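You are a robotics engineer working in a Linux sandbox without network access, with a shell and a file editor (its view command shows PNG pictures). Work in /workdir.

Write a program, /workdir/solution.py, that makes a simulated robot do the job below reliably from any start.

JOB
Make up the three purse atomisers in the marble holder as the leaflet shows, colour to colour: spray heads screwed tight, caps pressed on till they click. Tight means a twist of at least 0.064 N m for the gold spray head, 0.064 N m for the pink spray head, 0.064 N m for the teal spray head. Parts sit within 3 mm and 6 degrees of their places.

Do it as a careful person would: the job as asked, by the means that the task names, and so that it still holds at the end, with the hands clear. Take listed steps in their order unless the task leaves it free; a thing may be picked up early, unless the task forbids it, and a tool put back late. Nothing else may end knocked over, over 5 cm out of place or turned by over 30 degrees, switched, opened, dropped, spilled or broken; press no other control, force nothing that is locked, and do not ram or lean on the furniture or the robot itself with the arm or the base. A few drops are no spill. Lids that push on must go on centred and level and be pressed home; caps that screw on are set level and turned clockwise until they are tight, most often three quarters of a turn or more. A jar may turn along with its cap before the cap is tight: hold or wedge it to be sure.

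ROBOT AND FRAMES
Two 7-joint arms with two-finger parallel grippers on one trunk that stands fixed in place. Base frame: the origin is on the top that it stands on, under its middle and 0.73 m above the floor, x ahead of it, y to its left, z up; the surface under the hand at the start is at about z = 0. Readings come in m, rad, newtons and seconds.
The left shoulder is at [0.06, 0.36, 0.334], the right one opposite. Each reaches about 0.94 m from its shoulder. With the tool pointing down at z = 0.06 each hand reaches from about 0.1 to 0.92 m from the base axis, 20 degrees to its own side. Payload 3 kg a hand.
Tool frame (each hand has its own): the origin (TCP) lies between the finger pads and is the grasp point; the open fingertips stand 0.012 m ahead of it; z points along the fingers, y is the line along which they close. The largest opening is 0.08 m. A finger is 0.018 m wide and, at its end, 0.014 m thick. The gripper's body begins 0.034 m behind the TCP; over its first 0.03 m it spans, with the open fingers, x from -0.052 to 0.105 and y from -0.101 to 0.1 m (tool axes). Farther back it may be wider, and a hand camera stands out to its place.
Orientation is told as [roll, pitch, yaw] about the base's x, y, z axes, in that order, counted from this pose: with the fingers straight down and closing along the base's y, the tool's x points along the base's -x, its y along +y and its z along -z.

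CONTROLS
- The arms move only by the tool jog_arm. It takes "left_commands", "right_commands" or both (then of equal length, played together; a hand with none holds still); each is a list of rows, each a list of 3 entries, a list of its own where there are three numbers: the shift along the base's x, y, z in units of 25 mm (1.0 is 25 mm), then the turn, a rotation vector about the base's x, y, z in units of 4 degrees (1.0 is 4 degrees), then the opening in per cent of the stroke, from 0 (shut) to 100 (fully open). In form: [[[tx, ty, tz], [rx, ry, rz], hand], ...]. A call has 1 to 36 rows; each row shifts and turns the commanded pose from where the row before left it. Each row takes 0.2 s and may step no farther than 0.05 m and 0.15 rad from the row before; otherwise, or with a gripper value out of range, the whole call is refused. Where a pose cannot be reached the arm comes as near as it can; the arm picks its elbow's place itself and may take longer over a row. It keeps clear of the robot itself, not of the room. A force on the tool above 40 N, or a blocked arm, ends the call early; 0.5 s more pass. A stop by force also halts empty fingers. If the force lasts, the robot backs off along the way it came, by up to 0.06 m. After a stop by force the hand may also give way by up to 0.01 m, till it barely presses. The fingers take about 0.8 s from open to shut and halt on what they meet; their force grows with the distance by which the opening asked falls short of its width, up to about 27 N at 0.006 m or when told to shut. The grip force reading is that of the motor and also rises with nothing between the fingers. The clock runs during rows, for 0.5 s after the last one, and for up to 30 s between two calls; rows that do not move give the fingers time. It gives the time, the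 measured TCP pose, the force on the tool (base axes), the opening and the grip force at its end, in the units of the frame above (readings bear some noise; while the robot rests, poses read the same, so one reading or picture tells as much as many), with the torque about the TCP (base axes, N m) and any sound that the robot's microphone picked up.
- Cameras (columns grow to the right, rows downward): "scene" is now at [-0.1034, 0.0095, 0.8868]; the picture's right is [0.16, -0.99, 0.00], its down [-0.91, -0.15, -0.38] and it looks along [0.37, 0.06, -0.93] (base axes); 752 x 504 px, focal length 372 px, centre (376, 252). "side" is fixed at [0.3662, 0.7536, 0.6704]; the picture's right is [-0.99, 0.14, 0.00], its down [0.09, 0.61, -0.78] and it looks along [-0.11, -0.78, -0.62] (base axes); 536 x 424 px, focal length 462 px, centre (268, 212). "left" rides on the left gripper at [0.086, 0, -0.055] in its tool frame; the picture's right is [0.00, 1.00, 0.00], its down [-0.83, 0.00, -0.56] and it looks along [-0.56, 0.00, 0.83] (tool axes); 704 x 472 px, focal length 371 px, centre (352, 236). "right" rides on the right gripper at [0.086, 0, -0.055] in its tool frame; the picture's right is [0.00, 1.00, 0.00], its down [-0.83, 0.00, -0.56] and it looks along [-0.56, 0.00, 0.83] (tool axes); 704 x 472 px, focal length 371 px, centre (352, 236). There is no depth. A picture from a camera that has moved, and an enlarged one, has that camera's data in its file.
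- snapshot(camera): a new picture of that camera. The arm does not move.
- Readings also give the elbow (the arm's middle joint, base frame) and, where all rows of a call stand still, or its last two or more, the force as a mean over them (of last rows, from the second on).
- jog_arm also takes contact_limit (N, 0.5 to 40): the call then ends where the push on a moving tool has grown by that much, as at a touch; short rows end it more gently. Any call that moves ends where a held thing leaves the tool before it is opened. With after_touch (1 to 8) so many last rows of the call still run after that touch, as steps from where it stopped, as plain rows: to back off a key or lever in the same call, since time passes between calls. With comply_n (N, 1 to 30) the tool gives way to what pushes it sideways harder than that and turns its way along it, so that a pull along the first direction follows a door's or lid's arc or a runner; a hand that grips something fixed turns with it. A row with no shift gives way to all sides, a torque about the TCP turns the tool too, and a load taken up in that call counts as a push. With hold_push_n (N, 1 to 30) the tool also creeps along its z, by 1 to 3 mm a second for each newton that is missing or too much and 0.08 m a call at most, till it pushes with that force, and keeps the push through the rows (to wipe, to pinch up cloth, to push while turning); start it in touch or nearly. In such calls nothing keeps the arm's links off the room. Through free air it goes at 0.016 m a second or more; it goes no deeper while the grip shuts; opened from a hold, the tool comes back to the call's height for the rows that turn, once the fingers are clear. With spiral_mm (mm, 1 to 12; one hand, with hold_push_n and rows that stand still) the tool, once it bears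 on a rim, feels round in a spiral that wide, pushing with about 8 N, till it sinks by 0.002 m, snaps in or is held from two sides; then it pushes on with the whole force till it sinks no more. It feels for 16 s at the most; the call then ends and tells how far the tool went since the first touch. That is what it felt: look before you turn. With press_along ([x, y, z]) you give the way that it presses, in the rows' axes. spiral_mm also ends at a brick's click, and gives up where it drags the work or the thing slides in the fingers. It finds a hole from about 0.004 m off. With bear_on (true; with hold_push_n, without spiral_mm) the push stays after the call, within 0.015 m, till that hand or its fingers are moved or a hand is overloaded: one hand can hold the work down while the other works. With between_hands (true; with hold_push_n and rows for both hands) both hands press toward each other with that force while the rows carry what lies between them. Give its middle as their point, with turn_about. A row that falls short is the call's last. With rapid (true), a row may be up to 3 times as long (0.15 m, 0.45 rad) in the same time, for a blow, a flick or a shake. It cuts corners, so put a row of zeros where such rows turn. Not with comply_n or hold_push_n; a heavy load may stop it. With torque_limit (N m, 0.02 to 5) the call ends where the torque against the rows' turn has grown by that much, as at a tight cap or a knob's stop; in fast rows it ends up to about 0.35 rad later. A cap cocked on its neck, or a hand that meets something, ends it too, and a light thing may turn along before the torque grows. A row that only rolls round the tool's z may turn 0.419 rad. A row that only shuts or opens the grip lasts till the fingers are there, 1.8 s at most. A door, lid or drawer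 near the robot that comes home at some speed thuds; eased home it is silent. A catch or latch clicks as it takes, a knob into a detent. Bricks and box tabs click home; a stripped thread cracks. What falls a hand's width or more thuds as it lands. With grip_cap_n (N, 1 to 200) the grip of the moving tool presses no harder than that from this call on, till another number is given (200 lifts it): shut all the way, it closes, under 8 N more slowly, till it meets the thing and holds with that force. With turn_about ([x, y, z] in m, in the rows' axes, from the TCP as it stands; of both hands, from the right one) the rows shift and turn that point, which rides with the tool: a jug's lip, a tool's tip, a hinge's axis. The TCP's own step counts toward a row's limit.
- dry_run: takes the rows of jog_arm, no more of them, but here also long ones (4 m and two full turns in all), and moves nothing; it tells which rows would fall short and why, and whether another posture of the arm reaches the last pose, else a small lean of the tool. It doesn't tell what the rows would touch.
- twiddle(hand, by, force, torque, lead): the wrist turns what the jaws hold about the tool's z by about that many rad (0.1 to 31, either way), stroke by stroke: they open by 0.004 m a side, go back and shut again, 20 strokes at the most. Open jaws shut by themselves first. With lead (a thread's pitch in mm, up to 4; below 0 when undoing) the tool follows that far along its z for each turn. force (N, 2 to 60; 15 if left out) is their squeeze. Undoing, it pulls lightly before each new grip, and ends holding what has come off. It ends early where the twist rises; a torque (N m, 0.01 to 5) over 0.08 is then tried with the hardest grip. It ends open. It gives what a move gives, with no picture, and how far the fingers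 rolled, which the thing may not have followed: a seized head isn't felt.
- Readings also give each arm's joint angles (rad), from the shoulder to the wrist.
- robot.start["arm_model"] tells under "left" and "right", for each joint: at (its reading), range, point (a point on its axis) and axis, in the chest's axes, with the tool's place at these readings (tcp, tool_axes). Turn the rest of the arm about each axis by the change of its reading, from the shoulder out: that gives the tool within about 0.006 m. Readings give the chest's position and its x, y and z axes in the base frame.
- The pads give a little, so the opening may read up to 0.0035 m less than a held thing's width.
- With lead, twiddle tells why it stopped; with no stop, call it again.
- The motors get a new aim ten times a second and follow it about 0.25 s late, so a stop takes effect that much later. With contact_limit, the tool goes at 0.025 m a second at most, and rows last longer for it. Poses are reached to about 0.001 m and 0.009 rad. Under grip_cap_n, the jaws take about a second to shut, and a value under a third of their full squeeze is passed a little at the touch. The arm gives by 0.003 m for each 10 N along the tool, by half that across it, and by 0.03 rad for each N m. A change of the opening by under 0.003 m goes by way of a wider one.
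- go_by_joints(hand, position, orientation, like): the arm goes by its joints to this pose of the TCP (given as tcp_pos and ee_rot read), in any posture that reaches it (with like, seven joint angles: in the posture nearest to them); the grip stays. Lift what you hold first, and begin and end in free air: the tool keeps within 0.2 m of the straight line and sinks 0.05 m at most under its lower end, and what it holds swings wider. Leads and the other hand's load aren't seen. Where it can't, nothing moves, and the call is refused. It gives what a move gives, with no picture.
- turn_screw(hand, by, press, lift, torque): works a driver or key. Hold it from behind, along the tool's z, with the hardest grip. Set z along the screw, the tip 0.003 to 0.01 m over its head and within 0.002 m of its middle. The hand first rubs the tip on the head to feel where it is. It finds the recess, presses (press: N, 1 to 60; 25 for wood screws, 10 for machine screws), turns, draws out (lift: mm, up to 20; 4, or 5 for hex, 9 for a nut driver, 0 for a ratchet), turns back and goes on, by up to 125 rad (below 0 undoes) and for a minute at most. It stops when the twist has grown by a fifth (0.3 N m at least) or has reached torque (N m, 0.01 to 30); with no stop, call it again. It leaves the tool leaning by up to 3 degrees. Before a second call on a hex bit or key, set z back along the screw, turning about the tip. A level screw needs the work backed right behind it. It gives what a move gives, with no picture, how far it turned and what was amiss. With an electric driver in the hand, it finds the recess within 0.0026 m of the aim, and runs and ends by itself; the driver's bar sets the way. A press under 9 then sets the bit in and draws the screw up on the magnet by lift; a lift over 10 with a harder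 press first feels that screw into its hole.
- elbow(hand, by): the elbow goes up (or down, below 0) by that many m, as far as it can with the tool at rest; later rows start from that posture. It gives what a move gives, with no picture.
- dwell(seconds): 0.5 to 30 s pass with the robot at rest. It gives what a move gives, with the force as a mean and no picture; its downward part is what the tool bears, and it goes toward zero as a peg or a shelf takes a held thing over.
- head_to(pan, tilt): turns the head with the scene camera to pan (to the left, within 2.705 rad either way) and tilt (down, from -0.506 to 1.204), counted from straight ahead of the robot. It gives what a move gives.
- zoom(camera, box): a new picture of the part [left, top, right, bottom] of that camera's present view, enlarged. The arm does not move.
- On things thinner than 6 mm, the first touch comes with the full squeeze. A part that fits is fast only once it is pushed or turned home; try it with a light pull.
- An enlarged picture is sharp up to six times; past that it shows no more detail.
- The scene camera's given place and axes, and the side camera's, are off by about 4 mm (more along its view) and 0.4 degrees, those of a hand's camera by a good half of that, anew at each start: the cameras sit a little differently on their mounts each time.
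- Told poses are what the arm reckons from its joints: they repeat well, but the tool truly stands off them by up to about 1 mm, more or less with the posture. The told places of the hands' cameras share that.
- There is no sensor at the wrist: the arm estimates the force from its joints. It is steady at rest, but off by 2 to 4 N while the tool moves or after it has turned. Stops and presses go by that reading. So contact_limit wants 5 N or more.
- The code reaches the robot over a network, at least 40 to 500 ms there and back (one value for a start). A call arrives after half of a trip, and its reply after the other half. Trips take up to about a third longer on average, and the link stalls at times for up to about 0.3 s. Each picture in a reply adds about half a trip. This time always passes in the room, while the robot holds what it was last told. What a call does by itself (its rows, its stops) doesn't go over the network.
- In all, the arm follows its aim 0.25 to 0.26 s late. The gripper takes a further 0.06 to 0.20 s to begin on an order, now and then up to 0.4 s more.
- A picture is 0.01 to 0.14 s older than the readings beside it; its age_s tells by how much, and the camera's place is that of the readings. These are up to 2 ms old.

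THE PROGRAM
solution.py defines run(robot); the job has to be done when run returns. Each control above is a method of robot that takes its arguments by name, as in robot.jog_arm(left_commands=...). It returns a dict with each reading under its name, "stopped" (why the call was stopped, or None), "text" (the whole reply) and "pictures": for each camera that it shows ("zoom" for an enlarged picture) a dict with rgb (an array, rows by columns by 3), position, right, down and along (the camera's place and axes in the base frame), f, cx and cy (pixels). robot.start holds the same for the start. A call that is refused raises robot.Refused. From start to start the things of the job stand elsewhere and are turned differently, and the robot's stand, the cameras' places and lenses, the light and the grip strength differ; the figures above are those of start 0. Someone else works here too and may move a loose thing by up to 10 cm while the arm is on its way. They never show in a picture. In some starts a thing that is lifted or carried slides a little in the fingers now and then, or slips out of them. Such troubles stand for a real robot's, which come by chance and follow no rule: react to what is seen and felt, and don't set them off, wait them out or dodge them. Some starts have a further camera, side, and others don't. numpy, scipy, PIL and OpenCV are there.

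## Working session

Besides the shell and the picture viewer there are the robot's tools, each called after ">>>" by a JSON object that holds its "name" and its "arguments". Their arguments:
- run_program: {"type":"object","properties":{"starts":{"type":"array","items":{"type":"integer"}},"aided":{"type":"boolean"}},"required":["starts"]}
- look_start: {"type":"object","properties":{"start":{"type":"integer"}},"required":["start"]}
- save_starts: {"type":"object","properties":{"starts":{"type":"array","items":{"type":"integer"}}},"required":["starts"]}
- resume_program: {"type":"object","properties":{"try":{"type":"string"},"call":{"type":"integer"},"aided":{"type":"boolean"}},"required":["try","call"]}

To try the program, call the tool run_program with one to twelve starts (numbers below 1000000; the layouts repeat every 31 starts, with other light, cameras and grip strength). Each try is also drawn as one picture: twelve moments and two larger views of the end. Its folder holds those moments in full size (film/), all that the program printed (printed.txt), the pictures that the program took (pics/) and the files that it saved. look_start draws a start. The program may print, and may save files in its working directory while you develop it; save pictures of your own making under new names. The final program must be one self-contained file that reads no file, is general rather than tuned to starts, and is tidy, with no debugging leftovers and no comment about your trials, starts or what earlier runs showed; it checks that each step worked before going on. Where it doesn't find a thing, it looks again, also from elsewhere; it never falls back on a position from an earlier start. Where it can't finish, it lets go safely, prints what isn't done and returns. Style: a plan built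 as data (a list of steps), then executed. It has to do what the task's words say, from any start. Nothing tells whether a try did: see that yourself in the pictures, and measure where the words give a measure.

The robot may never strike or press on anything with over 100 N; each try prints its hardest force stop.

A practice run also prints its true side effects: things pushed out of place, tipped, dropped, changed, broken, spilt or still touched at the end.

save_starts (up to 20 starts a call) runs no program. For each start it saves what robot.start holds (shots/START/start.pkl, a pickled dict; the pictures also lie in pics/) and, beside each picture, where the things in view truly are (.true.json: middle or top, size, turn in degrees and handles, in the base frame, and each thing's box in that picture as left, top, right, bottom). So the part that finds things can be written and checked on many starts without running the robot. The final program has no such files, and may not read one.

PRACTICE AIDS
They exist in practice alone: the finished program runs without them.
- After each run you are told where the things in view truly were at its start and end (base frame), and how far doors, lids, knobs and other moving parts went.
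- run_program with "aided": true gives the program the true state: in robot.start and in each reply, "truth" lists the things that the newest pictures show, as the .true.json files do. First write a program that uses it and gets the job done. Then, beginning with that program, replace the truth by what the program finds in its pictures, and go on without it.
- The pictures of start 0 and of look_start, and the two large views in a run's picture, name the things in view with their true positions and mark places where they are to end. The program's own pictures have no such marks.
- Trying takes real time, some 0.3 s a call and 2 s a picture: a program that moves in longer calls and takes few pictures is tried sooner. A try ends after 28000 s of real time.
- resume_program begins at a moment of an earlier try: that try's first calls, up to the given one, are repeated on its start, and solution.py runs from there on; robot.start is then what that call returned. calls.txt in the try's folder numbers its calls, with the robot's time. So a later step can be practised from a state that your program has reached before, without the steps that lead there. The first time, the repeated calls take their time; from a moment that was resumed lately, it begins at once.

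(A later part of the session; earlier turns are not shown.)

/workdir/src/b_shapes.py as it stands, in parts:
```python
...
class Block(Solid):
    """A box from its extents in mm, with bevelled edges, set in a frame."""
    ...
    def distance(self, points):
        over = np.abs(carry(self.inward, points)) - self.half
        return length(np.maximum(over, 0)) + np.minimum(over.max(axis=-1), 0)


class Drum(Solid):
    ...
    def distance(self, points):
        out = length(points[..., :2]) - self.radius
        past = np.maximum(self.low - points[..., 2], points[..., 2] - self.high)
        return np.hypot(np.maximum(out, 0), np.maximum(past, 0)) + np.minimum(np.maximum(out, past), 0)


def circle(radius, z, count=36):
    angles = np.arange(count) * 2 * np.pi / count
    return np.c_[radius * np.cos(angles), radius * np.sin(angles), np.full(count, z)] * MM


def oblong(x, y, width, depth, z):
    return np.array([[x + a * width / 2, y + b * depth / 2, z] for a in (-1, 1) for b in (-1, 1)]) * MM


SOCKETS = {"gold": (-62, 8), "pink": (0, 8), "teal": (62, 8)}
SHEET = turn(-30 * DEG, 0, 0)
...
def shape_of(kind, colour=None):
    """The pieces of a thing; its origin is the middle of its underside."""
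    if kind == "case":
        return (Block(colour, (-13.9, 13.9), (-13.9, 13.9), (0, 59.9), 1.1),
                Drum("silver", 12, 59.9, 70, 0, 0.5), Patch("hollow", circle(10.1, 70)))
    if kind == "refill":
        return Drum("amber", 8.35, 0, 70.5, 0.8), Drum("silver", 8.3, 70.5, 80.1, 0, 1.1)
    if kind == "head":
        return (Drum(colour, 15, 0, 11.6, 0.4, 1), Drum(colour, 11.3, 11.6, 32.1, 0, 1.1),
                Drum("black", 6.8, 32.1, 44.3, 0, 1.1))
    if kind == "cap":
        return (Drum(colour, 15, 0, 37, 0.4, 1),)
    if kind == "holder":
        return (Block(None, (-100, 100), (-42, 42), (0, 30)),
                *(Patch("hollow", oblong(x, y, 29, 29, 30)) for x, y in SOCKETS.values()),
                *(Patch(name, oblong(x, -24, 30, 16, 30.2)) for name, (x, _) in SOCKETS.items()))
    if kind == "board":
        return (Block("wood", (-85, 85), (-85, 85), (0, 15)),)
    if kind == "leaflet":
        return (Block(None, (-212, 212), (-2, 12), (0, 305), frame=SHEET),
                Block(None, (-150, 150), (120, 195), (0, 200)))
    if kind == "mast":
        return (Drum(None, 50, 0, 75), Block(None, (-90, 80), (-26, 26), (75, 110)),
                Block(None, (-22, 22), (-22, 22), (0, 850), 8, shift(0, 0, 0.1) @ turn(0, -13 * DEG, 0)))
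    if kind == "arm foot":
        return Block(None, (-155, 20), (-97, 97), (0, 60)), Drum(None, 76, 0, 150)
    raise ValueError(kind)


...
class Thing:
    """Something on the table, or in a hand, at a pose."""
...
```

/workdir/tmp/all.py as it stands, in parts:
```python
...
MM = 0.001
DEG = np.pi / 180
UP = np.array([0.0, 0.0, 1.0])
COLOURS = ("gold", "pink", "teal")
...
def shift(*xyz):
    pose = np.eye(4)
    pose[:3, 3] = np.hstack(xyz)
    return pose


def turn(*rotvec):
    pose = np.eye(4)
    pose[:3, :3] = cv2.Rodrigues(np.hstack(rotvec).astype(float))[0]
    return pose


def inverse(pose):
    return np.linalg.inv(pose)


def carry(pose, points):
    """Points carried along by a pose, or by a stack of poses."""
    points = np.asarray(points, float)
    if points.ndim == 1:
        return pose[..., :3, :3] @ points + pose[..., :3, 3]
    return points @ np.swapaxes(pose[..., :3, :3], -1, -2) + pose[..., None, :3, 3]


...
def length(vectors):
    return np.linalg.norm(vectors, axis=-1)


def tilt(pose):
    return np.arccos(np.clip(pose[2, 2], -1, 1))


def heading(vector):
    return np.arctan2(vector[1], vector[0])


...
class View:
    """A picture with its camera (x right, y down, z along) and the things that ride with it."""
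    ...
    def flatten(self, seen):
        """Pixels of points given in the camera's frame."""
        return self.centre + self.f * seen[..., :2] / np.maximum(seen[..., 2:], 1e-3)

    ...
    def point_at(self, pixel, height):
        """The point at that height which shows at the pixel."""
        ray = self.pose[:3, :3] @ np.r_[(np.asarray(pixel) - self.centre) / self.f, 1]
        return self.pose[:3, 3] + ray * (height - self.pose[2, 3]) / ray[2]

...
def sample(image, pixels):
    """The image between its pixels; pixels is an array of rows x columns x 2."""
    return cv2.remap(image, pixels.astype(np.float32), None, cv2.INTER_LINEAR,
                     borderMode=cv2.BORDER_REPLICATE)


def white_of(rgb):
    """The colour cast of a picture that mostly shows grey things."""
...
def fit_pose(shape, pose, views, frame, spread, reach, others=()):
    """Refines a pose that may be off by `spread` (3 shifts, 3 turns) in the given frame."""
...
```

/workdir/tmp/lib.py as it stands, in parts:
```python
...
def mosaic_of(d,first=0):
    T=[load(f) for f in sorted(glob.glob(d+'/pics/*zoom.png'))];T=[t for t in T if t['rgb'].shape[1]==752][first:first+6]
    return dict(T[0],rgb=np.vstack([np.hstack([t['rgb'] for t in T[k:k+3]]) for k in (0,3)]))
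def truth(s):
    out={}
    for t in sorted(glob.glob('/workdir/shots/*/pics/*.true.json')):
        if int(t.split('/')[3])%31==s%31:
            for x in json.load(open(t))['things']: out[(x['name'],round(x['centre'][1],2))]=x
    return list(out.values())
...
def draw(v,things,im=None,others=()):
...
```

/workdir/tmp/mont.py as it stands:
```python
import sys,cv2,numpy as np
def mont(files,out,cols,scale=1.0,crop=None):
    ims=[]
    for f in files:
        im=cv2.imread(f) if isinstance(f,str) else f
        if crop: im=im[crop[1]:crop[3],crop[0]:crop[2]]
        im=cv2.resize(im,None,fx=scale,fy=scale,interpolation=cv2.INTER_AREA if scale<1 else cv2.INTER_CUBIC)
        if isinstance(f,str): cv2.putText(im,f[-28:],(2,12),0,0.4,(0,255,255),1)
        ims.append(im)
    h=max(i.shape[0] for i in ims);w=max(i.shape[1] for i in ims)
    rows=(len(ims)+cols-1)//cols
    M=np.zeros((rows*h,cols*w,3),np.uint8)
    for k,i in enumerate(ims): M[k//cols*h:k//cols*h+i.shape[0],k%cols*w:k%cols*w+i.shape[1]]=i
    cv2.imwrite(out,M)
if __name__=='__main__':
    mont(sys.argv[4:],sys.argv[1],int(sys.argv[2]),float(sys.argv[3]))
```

View /workdir/tmp/a.png

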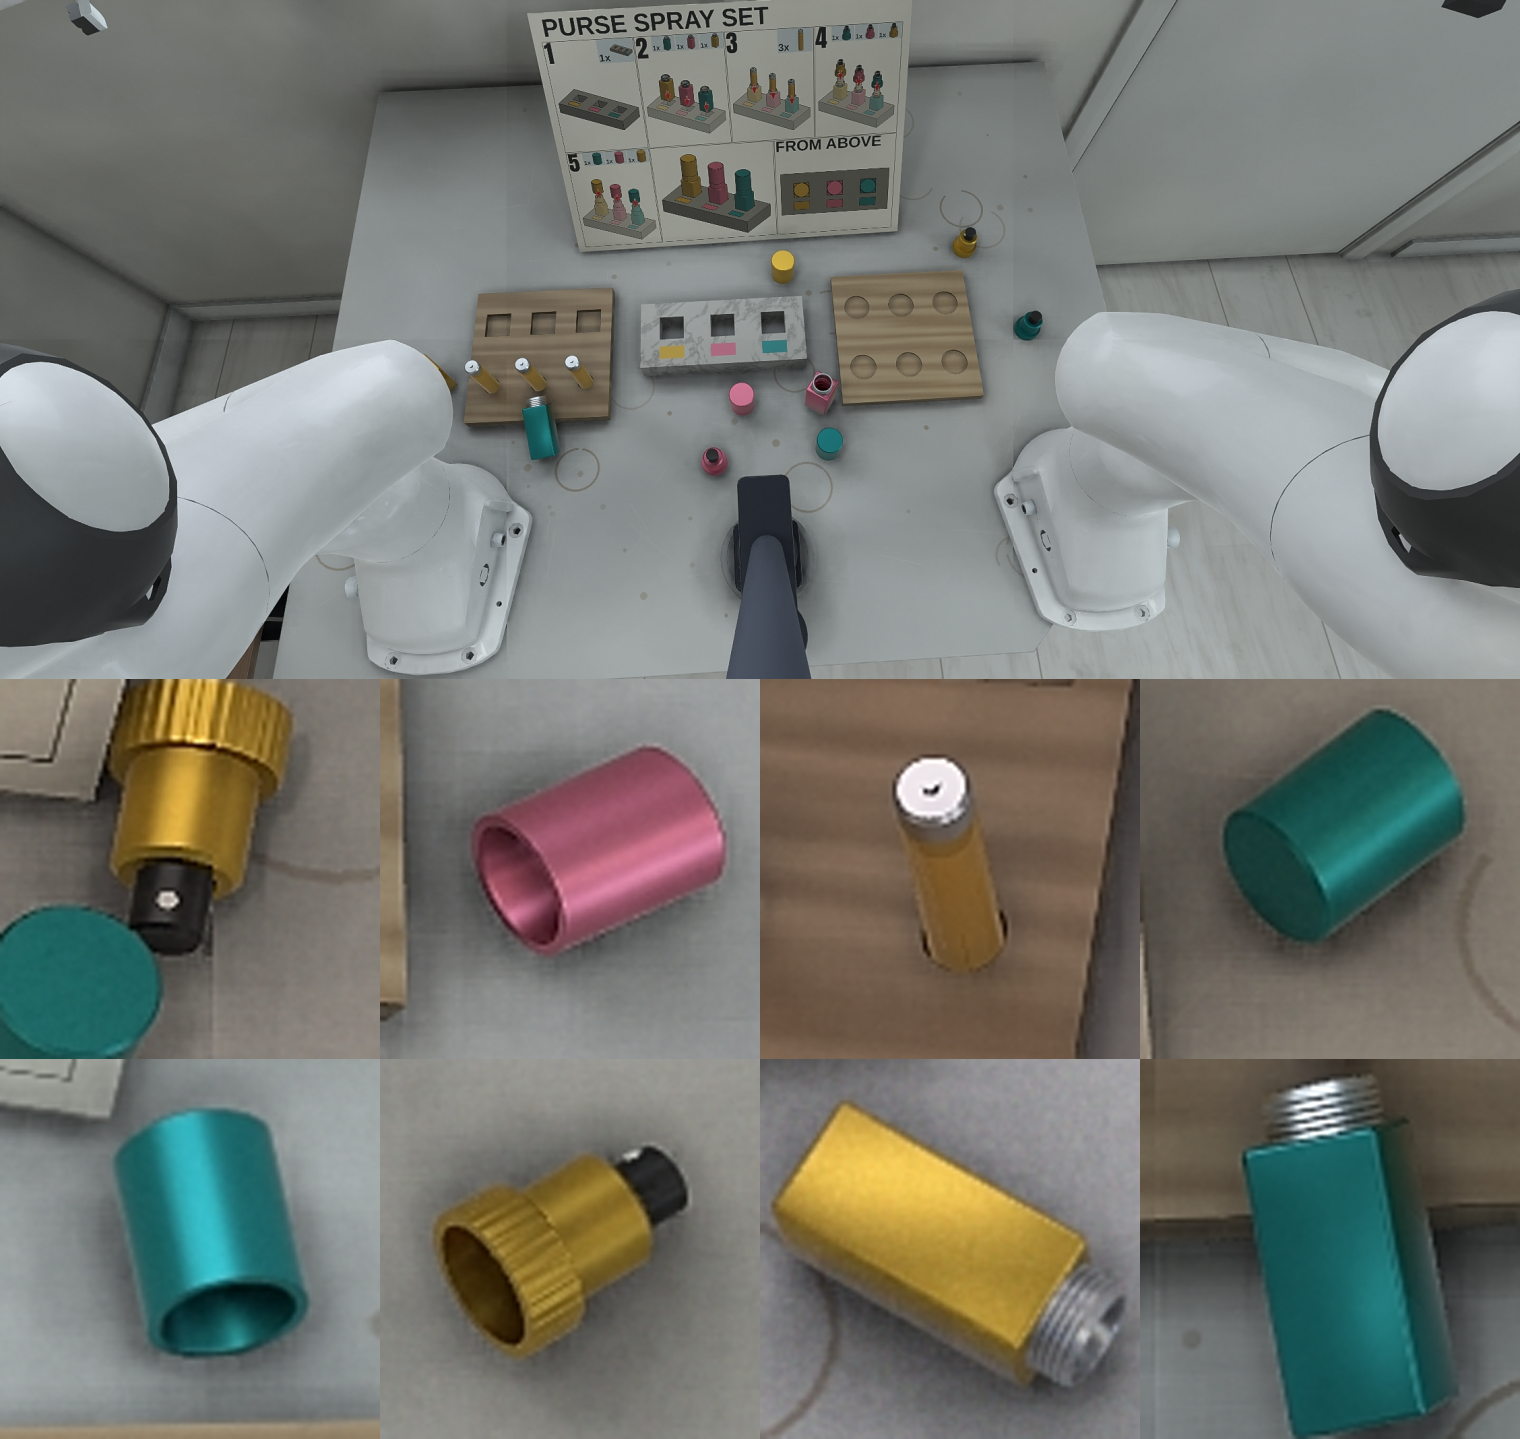

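```bash
cd /workdir; sed -i 's/(-85, 85), (-85, 85), (0, 15)/(-85, 85), (-85, 85), (0, 16)/' src/b_shapes.py; cat > src/d_find.py <<'E'
# ---------------------------------------------------------------- finding things in a picture

TINTS = {"gold": (41, 17, 0.35, 2), "pink": (-13, 22, 0.2, 2), "teal": (180, 30, 0.25, 2),
         "wood": (33, 14, 0.16, 0.35)}       # hue, its tolerance, least and most saturation
LEAFLET_SPOTS = {"pink": [(-22, 83), (-22, 103), (-22, 63), (127, 67), (-47, 199), (-149, 84)],
                 "gold": [(-54, 115), (-54, 75), (85, 67), (-69, 207), (-170, 92)],
                 "teal": [(12, 91), (12, 51), (170, 67), (-25, 190), (-127, 76)]}
RESTING_TILTS = {"case": (0, 68, 90, 180), "refill": (0, 75, 90), "head": (0, 101), "cap": (0, 65, 90)}
LOOSE = (6 * MM, 6 * MM, 4 * MM, 12 * DEG, 12 * DEG, 12 * DEG)
STANDING = (6 * MM, 6 * MM, 4 * MM, 0.3 * DEG, 0.3 * DEG, 10 * DEG)
FLAT = (6 * MM, 6 * MM, 0.3 * MM, 0.1 * DEG, 0.1 * DEG, 5 * DEG)


def in_work_area(point):
    return (point[..., 0] > -0.12) & (point[..., 0] < 0.72) & (np.abs(point[..., 1]) < 0.55)


def paint_maps(view):
    """For each paint, where the picture shows it (1) and where not (0)."""
    first, second, light = cv2.split(view.tones)
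    tint, hue = cv2.cartToPolar(first, second, angleInDegrees=True)
    maps = {paint: (np.abs((hue - own + 180) % 360 - 180) < within) & (tint > least) & (tint < most)
            for paint, (own, within, least, most) in TINTS.items()}
    coarse = np.clip(light[::4, ::4] * 40, 0, 255).astype(np.uint8)
    ground = cv2.resize(cv2.medianBlur(coarse, 41), light.shape[::-1]) / 40
    maps["black"] = (light < ground - 0.4) & (tint < 0.25)
    maps["hollow"] = light < ground - 0.3
    glitter = cv2.blur(np.abs(light - cv2.blur(light, (5, 5))), (5, 5))
    maps["silver"] = (tint < 0.14) & ((glitter > 0.025) | (light > ground + 0.2))
    maps["amber"] = maps["gold"]
    return {paint: where.astype(np.float32) for paint, where in maps.items()}


def paint_over(image, view, thing, value, origin=(0, 0)):
    """Fills the thing's pieces, the farthest first; value(piece) gives each one's filling."""
    seen = inverse(view.pose) @ thing.pose
    eye = inverse(seen)[:3, 3]
    top_first = eye[2] < thing.solids[0].corners[:, 2].max()
    for piece in thing.solids[::-1] if top_first else thing.shape:
        corners = carry(seen, piece.corners)
        if corners[:, 2].min() > 0.02:
            hull = cv2.convexHull(np.round((view.flatten(corners) - origin) * 8).astype(np.int32))
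            cv2.fillConvexPoly(image, hull, value(piece), shift=3)


def covered(view, things, margin):
    """The pixels that show one of the things, or lie within a margin (px) of them."""
    mask = np.zeros(view.rgb.shape[:2], np.uint8)
    for thing in things:
        paint_over(mask, view, thing, lambda piece: 1)
    return cv2.dilate(mask, np.ones((2 * margin + 1,) * 2, np.uint8)) > 0


def match_pattern(view, pattern):
    """The pose on the table at which a pattern, given as (map, points) pairs, scores best."""
    maps = [cv2.GaussianBlur(where, (0, 0), view.f * 3 * MM) for where, _ in pattern]
    anchor = pattern[0][1][0]

    def poses_at(guesses):
        poses = np.tile(np.eye(4), (len(guesses), 1, 1))
        poses[:, :3, :3] = Rotation.from_rotvec(guesses[:, 2:] * UP).as_matrix()
        poses[:, :2, 3] = guesses[:, :2] - (poses[:, :3, :3] @ anchor)[:, :2]
        return poses

    def scores(guesses):
        poses = poses_at(guesses)
        values = [sample(where, view.pixels(carry(poses, points))) for where, (_, points) in zip(maps, pattern)]
        return np.hstack(values).mean(axis=1) * in_work_area(poses[:, :3, 3])

    spacing = max(2, int(view.f * 6 * MM))
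    pixels = np.argwhere(maps[0][::spacing, ::spacing] > 0.4)[:, ::-1] * spacing
    if not len(pixels):
        return np.eye(4), 0.0
    places = np.array([view.point_at(pixel, anchor[2])[:2] for pixel in pixels[:20000]])
    tried = [np.c_[places, np.full(len(places), yaw)] for yaw in np.arange(0, 360, 3) * DEG]
    best = np.vstack(tried)[np.concatenate([scores(guesses) for guesses in tried]).argmax()]
    for step in (2, 1, 0.5):
        guesses = best + np.array(list(itertools.product(range(-3, 4), repeat=3))) * step * (MM, MM, DEG / 2)
        best = guesses[scores(guesses).argmax()]
    return poses_at(best[None])[0], scores(best[None])[0]


def find_leaflet(view, maps):
    pattern = [(maps[colour], carry(SHEET, [(x * MM, 0, z * MM) for x, z in spots]))
               for colour, spots in LEAFLET_SPOTS.items()]
    pose, score = match_pattern(view, pattern)
    return Thing("leaflet", None, pose) if score > 0.5 else None


def find_holder(view, maps, filled):
    """The holder, by its three labels and by the sockets that are not yet filled."""
    grey = 1 - np.max([maps[paint] for paint in (*TINTS, "black")], axis=0)
    pattern = [(maps[colour], oblong(SOCKETS[colour][0], -24, 18, 5, 30)) for colour in ("pink", "gold", "teal")]
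    pattern += [(maps[colour if colour in filled else "hollow"], oblong(*SOCKETS[colour], 16, 16, 30))
                for colour in COLOURS]
    pattern += [(grey, oblong(0, 0, width, 60, 30)) for width in (62, 180)]
    pose, score = match_pattern(view, pattern)
    return Thing("holder", None, pose) if score > 0.6 else None


def find_boards(view, maps):
    boards, wood = [], maps["wood"].copy()
    rim = np.vstack([oblong(0, 0, *sides, 0) for share in (0.3, 0.85) for sides in ((1, share), (share, 1))])
    while True:
        inside = np.vstack([np.zeros(3), rim * 100, rim * 162]) + 0.014 * UP
        pose, score = match_pattern(view, [(wood, inside), (1 - wood, rim * 182 + 0.01 * UP)])
        if score < 0.7:
            return boards
        boards.append(Thing("board", None, pose))
        wood[covered(view, boards[-1:], 3)] = 0


def resting_turns(kind):
    for lean in RESTING_TILTS[kind]:
        span = 360 if lean % 180 else 90 if kind == "case" else 1
        for yaw in range(0, span, 10):
            yield turn(0, 0, yaw * DEG) @ turn(0, lean * DEG, 0)


def rest_at(part, view, pixel, supports):
    """Puts the part's middle on the pixel's ray, as low as the table and the supports allow."""
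    part.pose = shift(-part.middle) @ part.pose
    corners = carry(part.pose, part.corners)
    height = -corners[:, 2].min()
    if part.kind == "refill" and tilt(part.pose) < 10 * DEG:
        height, supports = height + 4 * MM, []
    while any(thing.distance(corners + view.point_at(pixel, height)).min() < -4 * MM for thing in supports):
        height += 2 * MM
    part.pose = shift(view.point_at(pixel, height)) @ part.pose


def evidence(view, maps, part, reach):
    """How many pixels speak for the part, less those against it, for shifts up to reach (px)."""
    flat = view.pixels(carry(part.pose, part.corners))
    origin = np.floor(flat.min(axis=0))
    size = (flat.max(axis=0) - origin).astype(int) + 2
    paints = sorted({piece.paint for piece in part.shape})
    drawn = np.zeros(size[::-1], np.uint8)
    paint_over(drawn, view, part, lambda piece: paints.index(piece.paint) + 1, origin)
    total = 0
    for number, paint in enumerate(paints, 1):
        window = cv2.getRectSubPix(maps[paint], tuple(map(int, size + 2 * reach)), tuple(origin + (size - 1) / 2))
        total = total + cv2.matchTemplate(2 * window - 1, (drawn == number).astype(np.float32), cv2.TM_CCORR)
    return total, np.count_nonzero(drawn)


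def refit(part, views, others, reach=4 * MM):
    """Refines the pose of a resting part; gives the share of its outline matched in each view."""
    level = abs(part.pose[2, 2]) > np.cos(4 * DEG)
    spread = np.array(STANDING if level else LOOSE)
    if level and part.kind == "refill":
        spread[3:5] = 1.5 * DEG
    part.pose, shares = fit_pose(part.shape, part.pose, views, shift(part.middle), spread, reach, others)
    return shares


def set_cap_way(cap, views):
    """Turns a cap's pose end for end if the end that shows best is not the expected one."""
    def facing(view):
        eye = carry(inverse(cap.pose), view.pose[:3, 3]) - cap.own_middle
        return eye[2] / length(eye)

    view = max(views, key=lambda view: abs(facing(view)))
    top_shows = facing(view) > 0
    face = np.array([circle(radius, 37 * top_shows) for radius in (3, 6, 8, 10)])
    dim, bright = np.percentile(sample(view.tones, view.pixels(carry(cap.pose, face)))[..., 2], (5, 95))
    if top_shows == (bright - dim > 0.25):
        cap.pose = cap.pose @ shift(cap.own_middle) @ turn(np.pi, 0, 0) @ shift(-cap.own_middle)


def explain_blob(view, maps, pixel, reach, wanted, supports):
    """The wanted part that best explains the colour round a pixel, and how well it does."""
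    best, best_merit = None, 0.0
    for kind, colour in wanted:
        guesses = []
        for pose in resting_turns(kind):
            part = Thing(kind, colour, pose)
            rest_at(part, view, pixel, [])
            _, most, _, where = cv2.minMaxLoc(evidence(view, maps, part, reach)[0])
            guesses.append((most, part, pixel + where - reach))
        guesses.sort(key=lambda guess: -guess[0])
        for most, part, where in guesses[:3]:
            if most > 0:
                rest_at(part, view, where, supports)
                share = refit(part, [view], supports)[0]
                total, area = evidence(view, maps, part, 0)
                merit = share * max(0, total[0, 0] / area) * (1.05 if tilt(part.pose) < 4 * DEG else 1)
                if merit > best_merit:
                    best, best_merit = part, merit
    return best, best_merit


def find_parts(view, maps, wanted, known, supports):
    """The wanted parts, given as (kind, colour), that show beside the known things."""
    open_pixels = ~covered(view, known, 6)
    found = []
    for colour in COLOURS:
        kinds = sorted({(kind, own) for kind, own in wanted if (own or "gold") == colour}, key=str)
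        left = cv2.morphologyEx((maps[colour] * open_pixels).astype(np.uint8), cv2.MORPH_OPEN, np.ones((5, 5)))
        for _ in range(14 if kinds else 0):
            count, blobs, stats, middles = cv2.connectedComponentsWithStats(left)
            largest = 1 + stats[1:, 4].argmax() if count > 1 else 0
            if not largest or stats[largest, 4] < (view.f * 10 * MM) ** 2:
                break
            part, merit = None, 0
            if in_work_area(view.point_at(middles[largest], 0.02)):
                reach = int(stats[largest, 2:4].max() / 2)
                part, merit = explain_blob(view, maps, middles[largest], reach, kinds, supports)
            taken = covered(view, [part], 4) if merit > 0.25 else None
            if taken is not None and left[taken].mean() > 0.2:
                found.append((merit, part))
                left[taken] = 0
                maps = {paint: np.where(taken, 0.4 * where, where) for paint, where in maps.items()}
            else:
                left[blobs == largest] = 0
    parts, missing = [], list(wanted)
    for merit, part in sorted(found, key=lambda pair: -pair[0]):
        part.merit = merit  #DBG
        if (part.kind, part.colour) in missing:
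            missing.remove((part.kind, part.colour))
            parts.append(part)
            if part.kind == "cap":
                set_cap_way(part, [view])
        else: print("extra", part.kind, part.colour, merit, part.middle)  #DBG
    return parts


E
cat > tmp/t2.py <<'E'
from lib import *
ims=[]
for s in (0,1,8,9,11,19,20,22):
    t0=time.time()
    p=mosaic_of(f'runs/006_start{s}');v=View(p,white=white_of(p['rgb']));maps=paint_maps(v)
    lf=find_leaflet(v,maps)
    hide=covered(v,[lf],3)
    maps={k:m*~hide for k,m in maps.items()}
    h=find_holder(v,maps,[]);B=find_boards(v,maps);t1=time.time()
    h.pose,sh=fit_pose(h.shape,h.pose,[v],shift(h.middle),FLAT,4*MM)
    labels=Thing('labels',None,h.pose,[Block(None,(x-15,x+15),(-32,-16),(29,30)) for x,_ in SOCKETS.values()])
    wanted=[(k,c) for k in('case','head','cap') for c in COLOURS]+[('refill',None)]*3
    P=find_parts(v,maps,wanted,[labels],[h,*B])
    T=truth(s);th=[x for x in T if 'holder' in x['name']][0];off=h.middle-th['centre']
    tl=[x for x in T if 'leaf' in x['name']][0]
    print(s,'t %.1f %.1f'%(t1-t0,time.time()-t1),len(P),len(B),'off',off*1000,np.array(sh),'leaf',((carry(lf.pose,[0,0.0965,0.133])-off-tl['centre'])*1000).round(),round(heading(lf.pose[:,0])/DEG-tl['yaw'],1))
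    o=''
    for q in P:
        c=[x for x in T if q.kind in x['name'].split() and (q.colour or 'perfume') in x['name']];x=min(c,key=lambda x:length(q.middle-x['centre']))
        e=(q.middle-off-x['centre'])*1000
        o+=f" {(q.colour or ' ')[0]}{q.kind}:{q.merit:.2f},{length(e):.0f}mm"+(f",T{tilt(q.pose)/DEG:.0f}/{x['tilt']} h{heading(q.pose[:,2])/DEG:.0f}" if x['tilt'] or tilt(q.pose)>3*DEG else '')+(f",y{(heading(q.pose[:,0])/DEG-x['yaw']+45)%90-45:.0f}" if q.kind=='case' else '')
    print(o)
    if s in(0,22): ims.append(draw(v,[lf,h,*B,*P])[150:900,450:1800])
mont(ims,'tmp/a.png',1,0.8)
E
python3 tmp/t2.py
```

```text
0 t 2.2 7.9 11 2 off [9.377 3.232 0.075] [1.] leaf [ 8.  2. -0.] 0.0
 phead:0.93,2mm pcap:0.91,2mm tcap:0.81,2mm ghead:0.79,2mm,T98/100 h176 thead:0.79,2mm tcase:0.78,4mm,y1 pcase:0.71,3mm,y-1 gcap:0.68,2mm  refill:0.43,3mm gcase:0.42,3mm,y-1  refill:0.35,3mm
1 t 1.9 6.5 12 2 off [ 4.574 -5.552 -0.067] [1.] leaf [7. 3. 0.] 0.7
 pcap:0.91,1mm,T91/90 h-60 thead:0.87,1mm phead:0.84,2mm ghead:0.76,0mm gcap:0.73,2mm tcap:0.67,2mm pcase:0.61,2mm,y1 tcase:0.56,2mm,y-4 gcase:0.47,2mm,y3  refill:0.40,3mm  refill:0.37,3mm  refill:0.30,3mm
8 t 2.0 6.2 12 2 off [-0.002  1.479  0.01 ] [1.] leaf [ 9.  1. -0.] 0.3
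 pcap:0.96,1mm phead:0.91,1mm tcap:0.88,3mm gcap:0.86,1mm thead:0.80,2mm ghead:0.80,1mm pcase:0.67,1mm,y-0 tcase:0.52,3mm,y-2  refill:0.51,3mm  refill:0.49,3mm gcase:0.46,2mm,y2  refill:0.46,3mm
9 t 1.8 7.0 11 2 off [ 9.743 -2.737  0.07 ] [1.] leaf [ 9.  2. -0.] 0.0
 pcap:0.96,1mm tcap:0.92,3mm,T89/90 h122 gcap:0.88,2mm phead:0.87,1mm ghead:0.84,2mm pcase:0.73,2mm,y-1  refill:0.59,3mm  refill:0.52,4mm  refill:0.49,4mm tcase:0.47,5mm,y-1 gcase:0.38,3mm,y-1
11 t 1.7 7.2 12 2 off [ 4.132 -1.943 -0.024] [1.] leaf [9. 2. 0.] 0.2
 pcap:0.93,1mm phead:0.90,1mm thead:0.89,3mm gcap:0.82,1mm tcap:0.80,2mm,T92/90 h8 ghead:0.78,1mm pcase:0.61,2mm,y-1 gcase:0.55,3mm,y-2  refill:0.53,3mm  refill:0.44,3mm tcase:0.39,3mm,y-1  refill:0.37,3mm
19 t 1.7 6.1 11 2 off [ 5.78  -1.576  0.046] [1.] leaf [10.  3. -0.] 0.3
 pcap:0.93,2mm ghead:0.87,1mm,T105/101 h-62 tcap:0.85,3mm phead:0.77,2mm thead:0.77,2mm gcap:0.76,1mm gcase:0.68,3mm,y-1 tcase:0.50,3mm,y-4  refill:0.47,3mm  refill:0.40,3mm  refill:0.36,4mm
20 t 2.4 5.8 12 2 off [ 0.725 -1.79   0.029] [1.] leaf [11.  1. -0.] 0.5
 phead:0.90,1mm gcap:0.86,2mm tcap:0.82,2mm thead:0.79,2mm ghead:0.79,2mm pcase:0.74,3mm,y-2 gcase:0.72,1mm,T91/90 h-115,y-2  refill:0.53,4mm tcase:0.47,2mm,y-4  refill:0.39,5mm  refill:0.38,5mm pcap:0.26,3mm,T180/0 h174
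22 t 1.6 5.8 11 2 off [-1.372 -0.612 -0.064] [0.976] leaf [6. 1. 0.] 0.3
 pcap:0.89,1mm thead:0.81,4mm gcap:0.79,1mm ghead:0.73,3mm tcase:0.72,2mm,T68/68 h9,y21 phead:0.71,2mm tcap:0.66,3mm pcase:0.51,2mm,y1  refill:0.35,3mm  refill:0.33,3mm  refill:0.29,5mm
```

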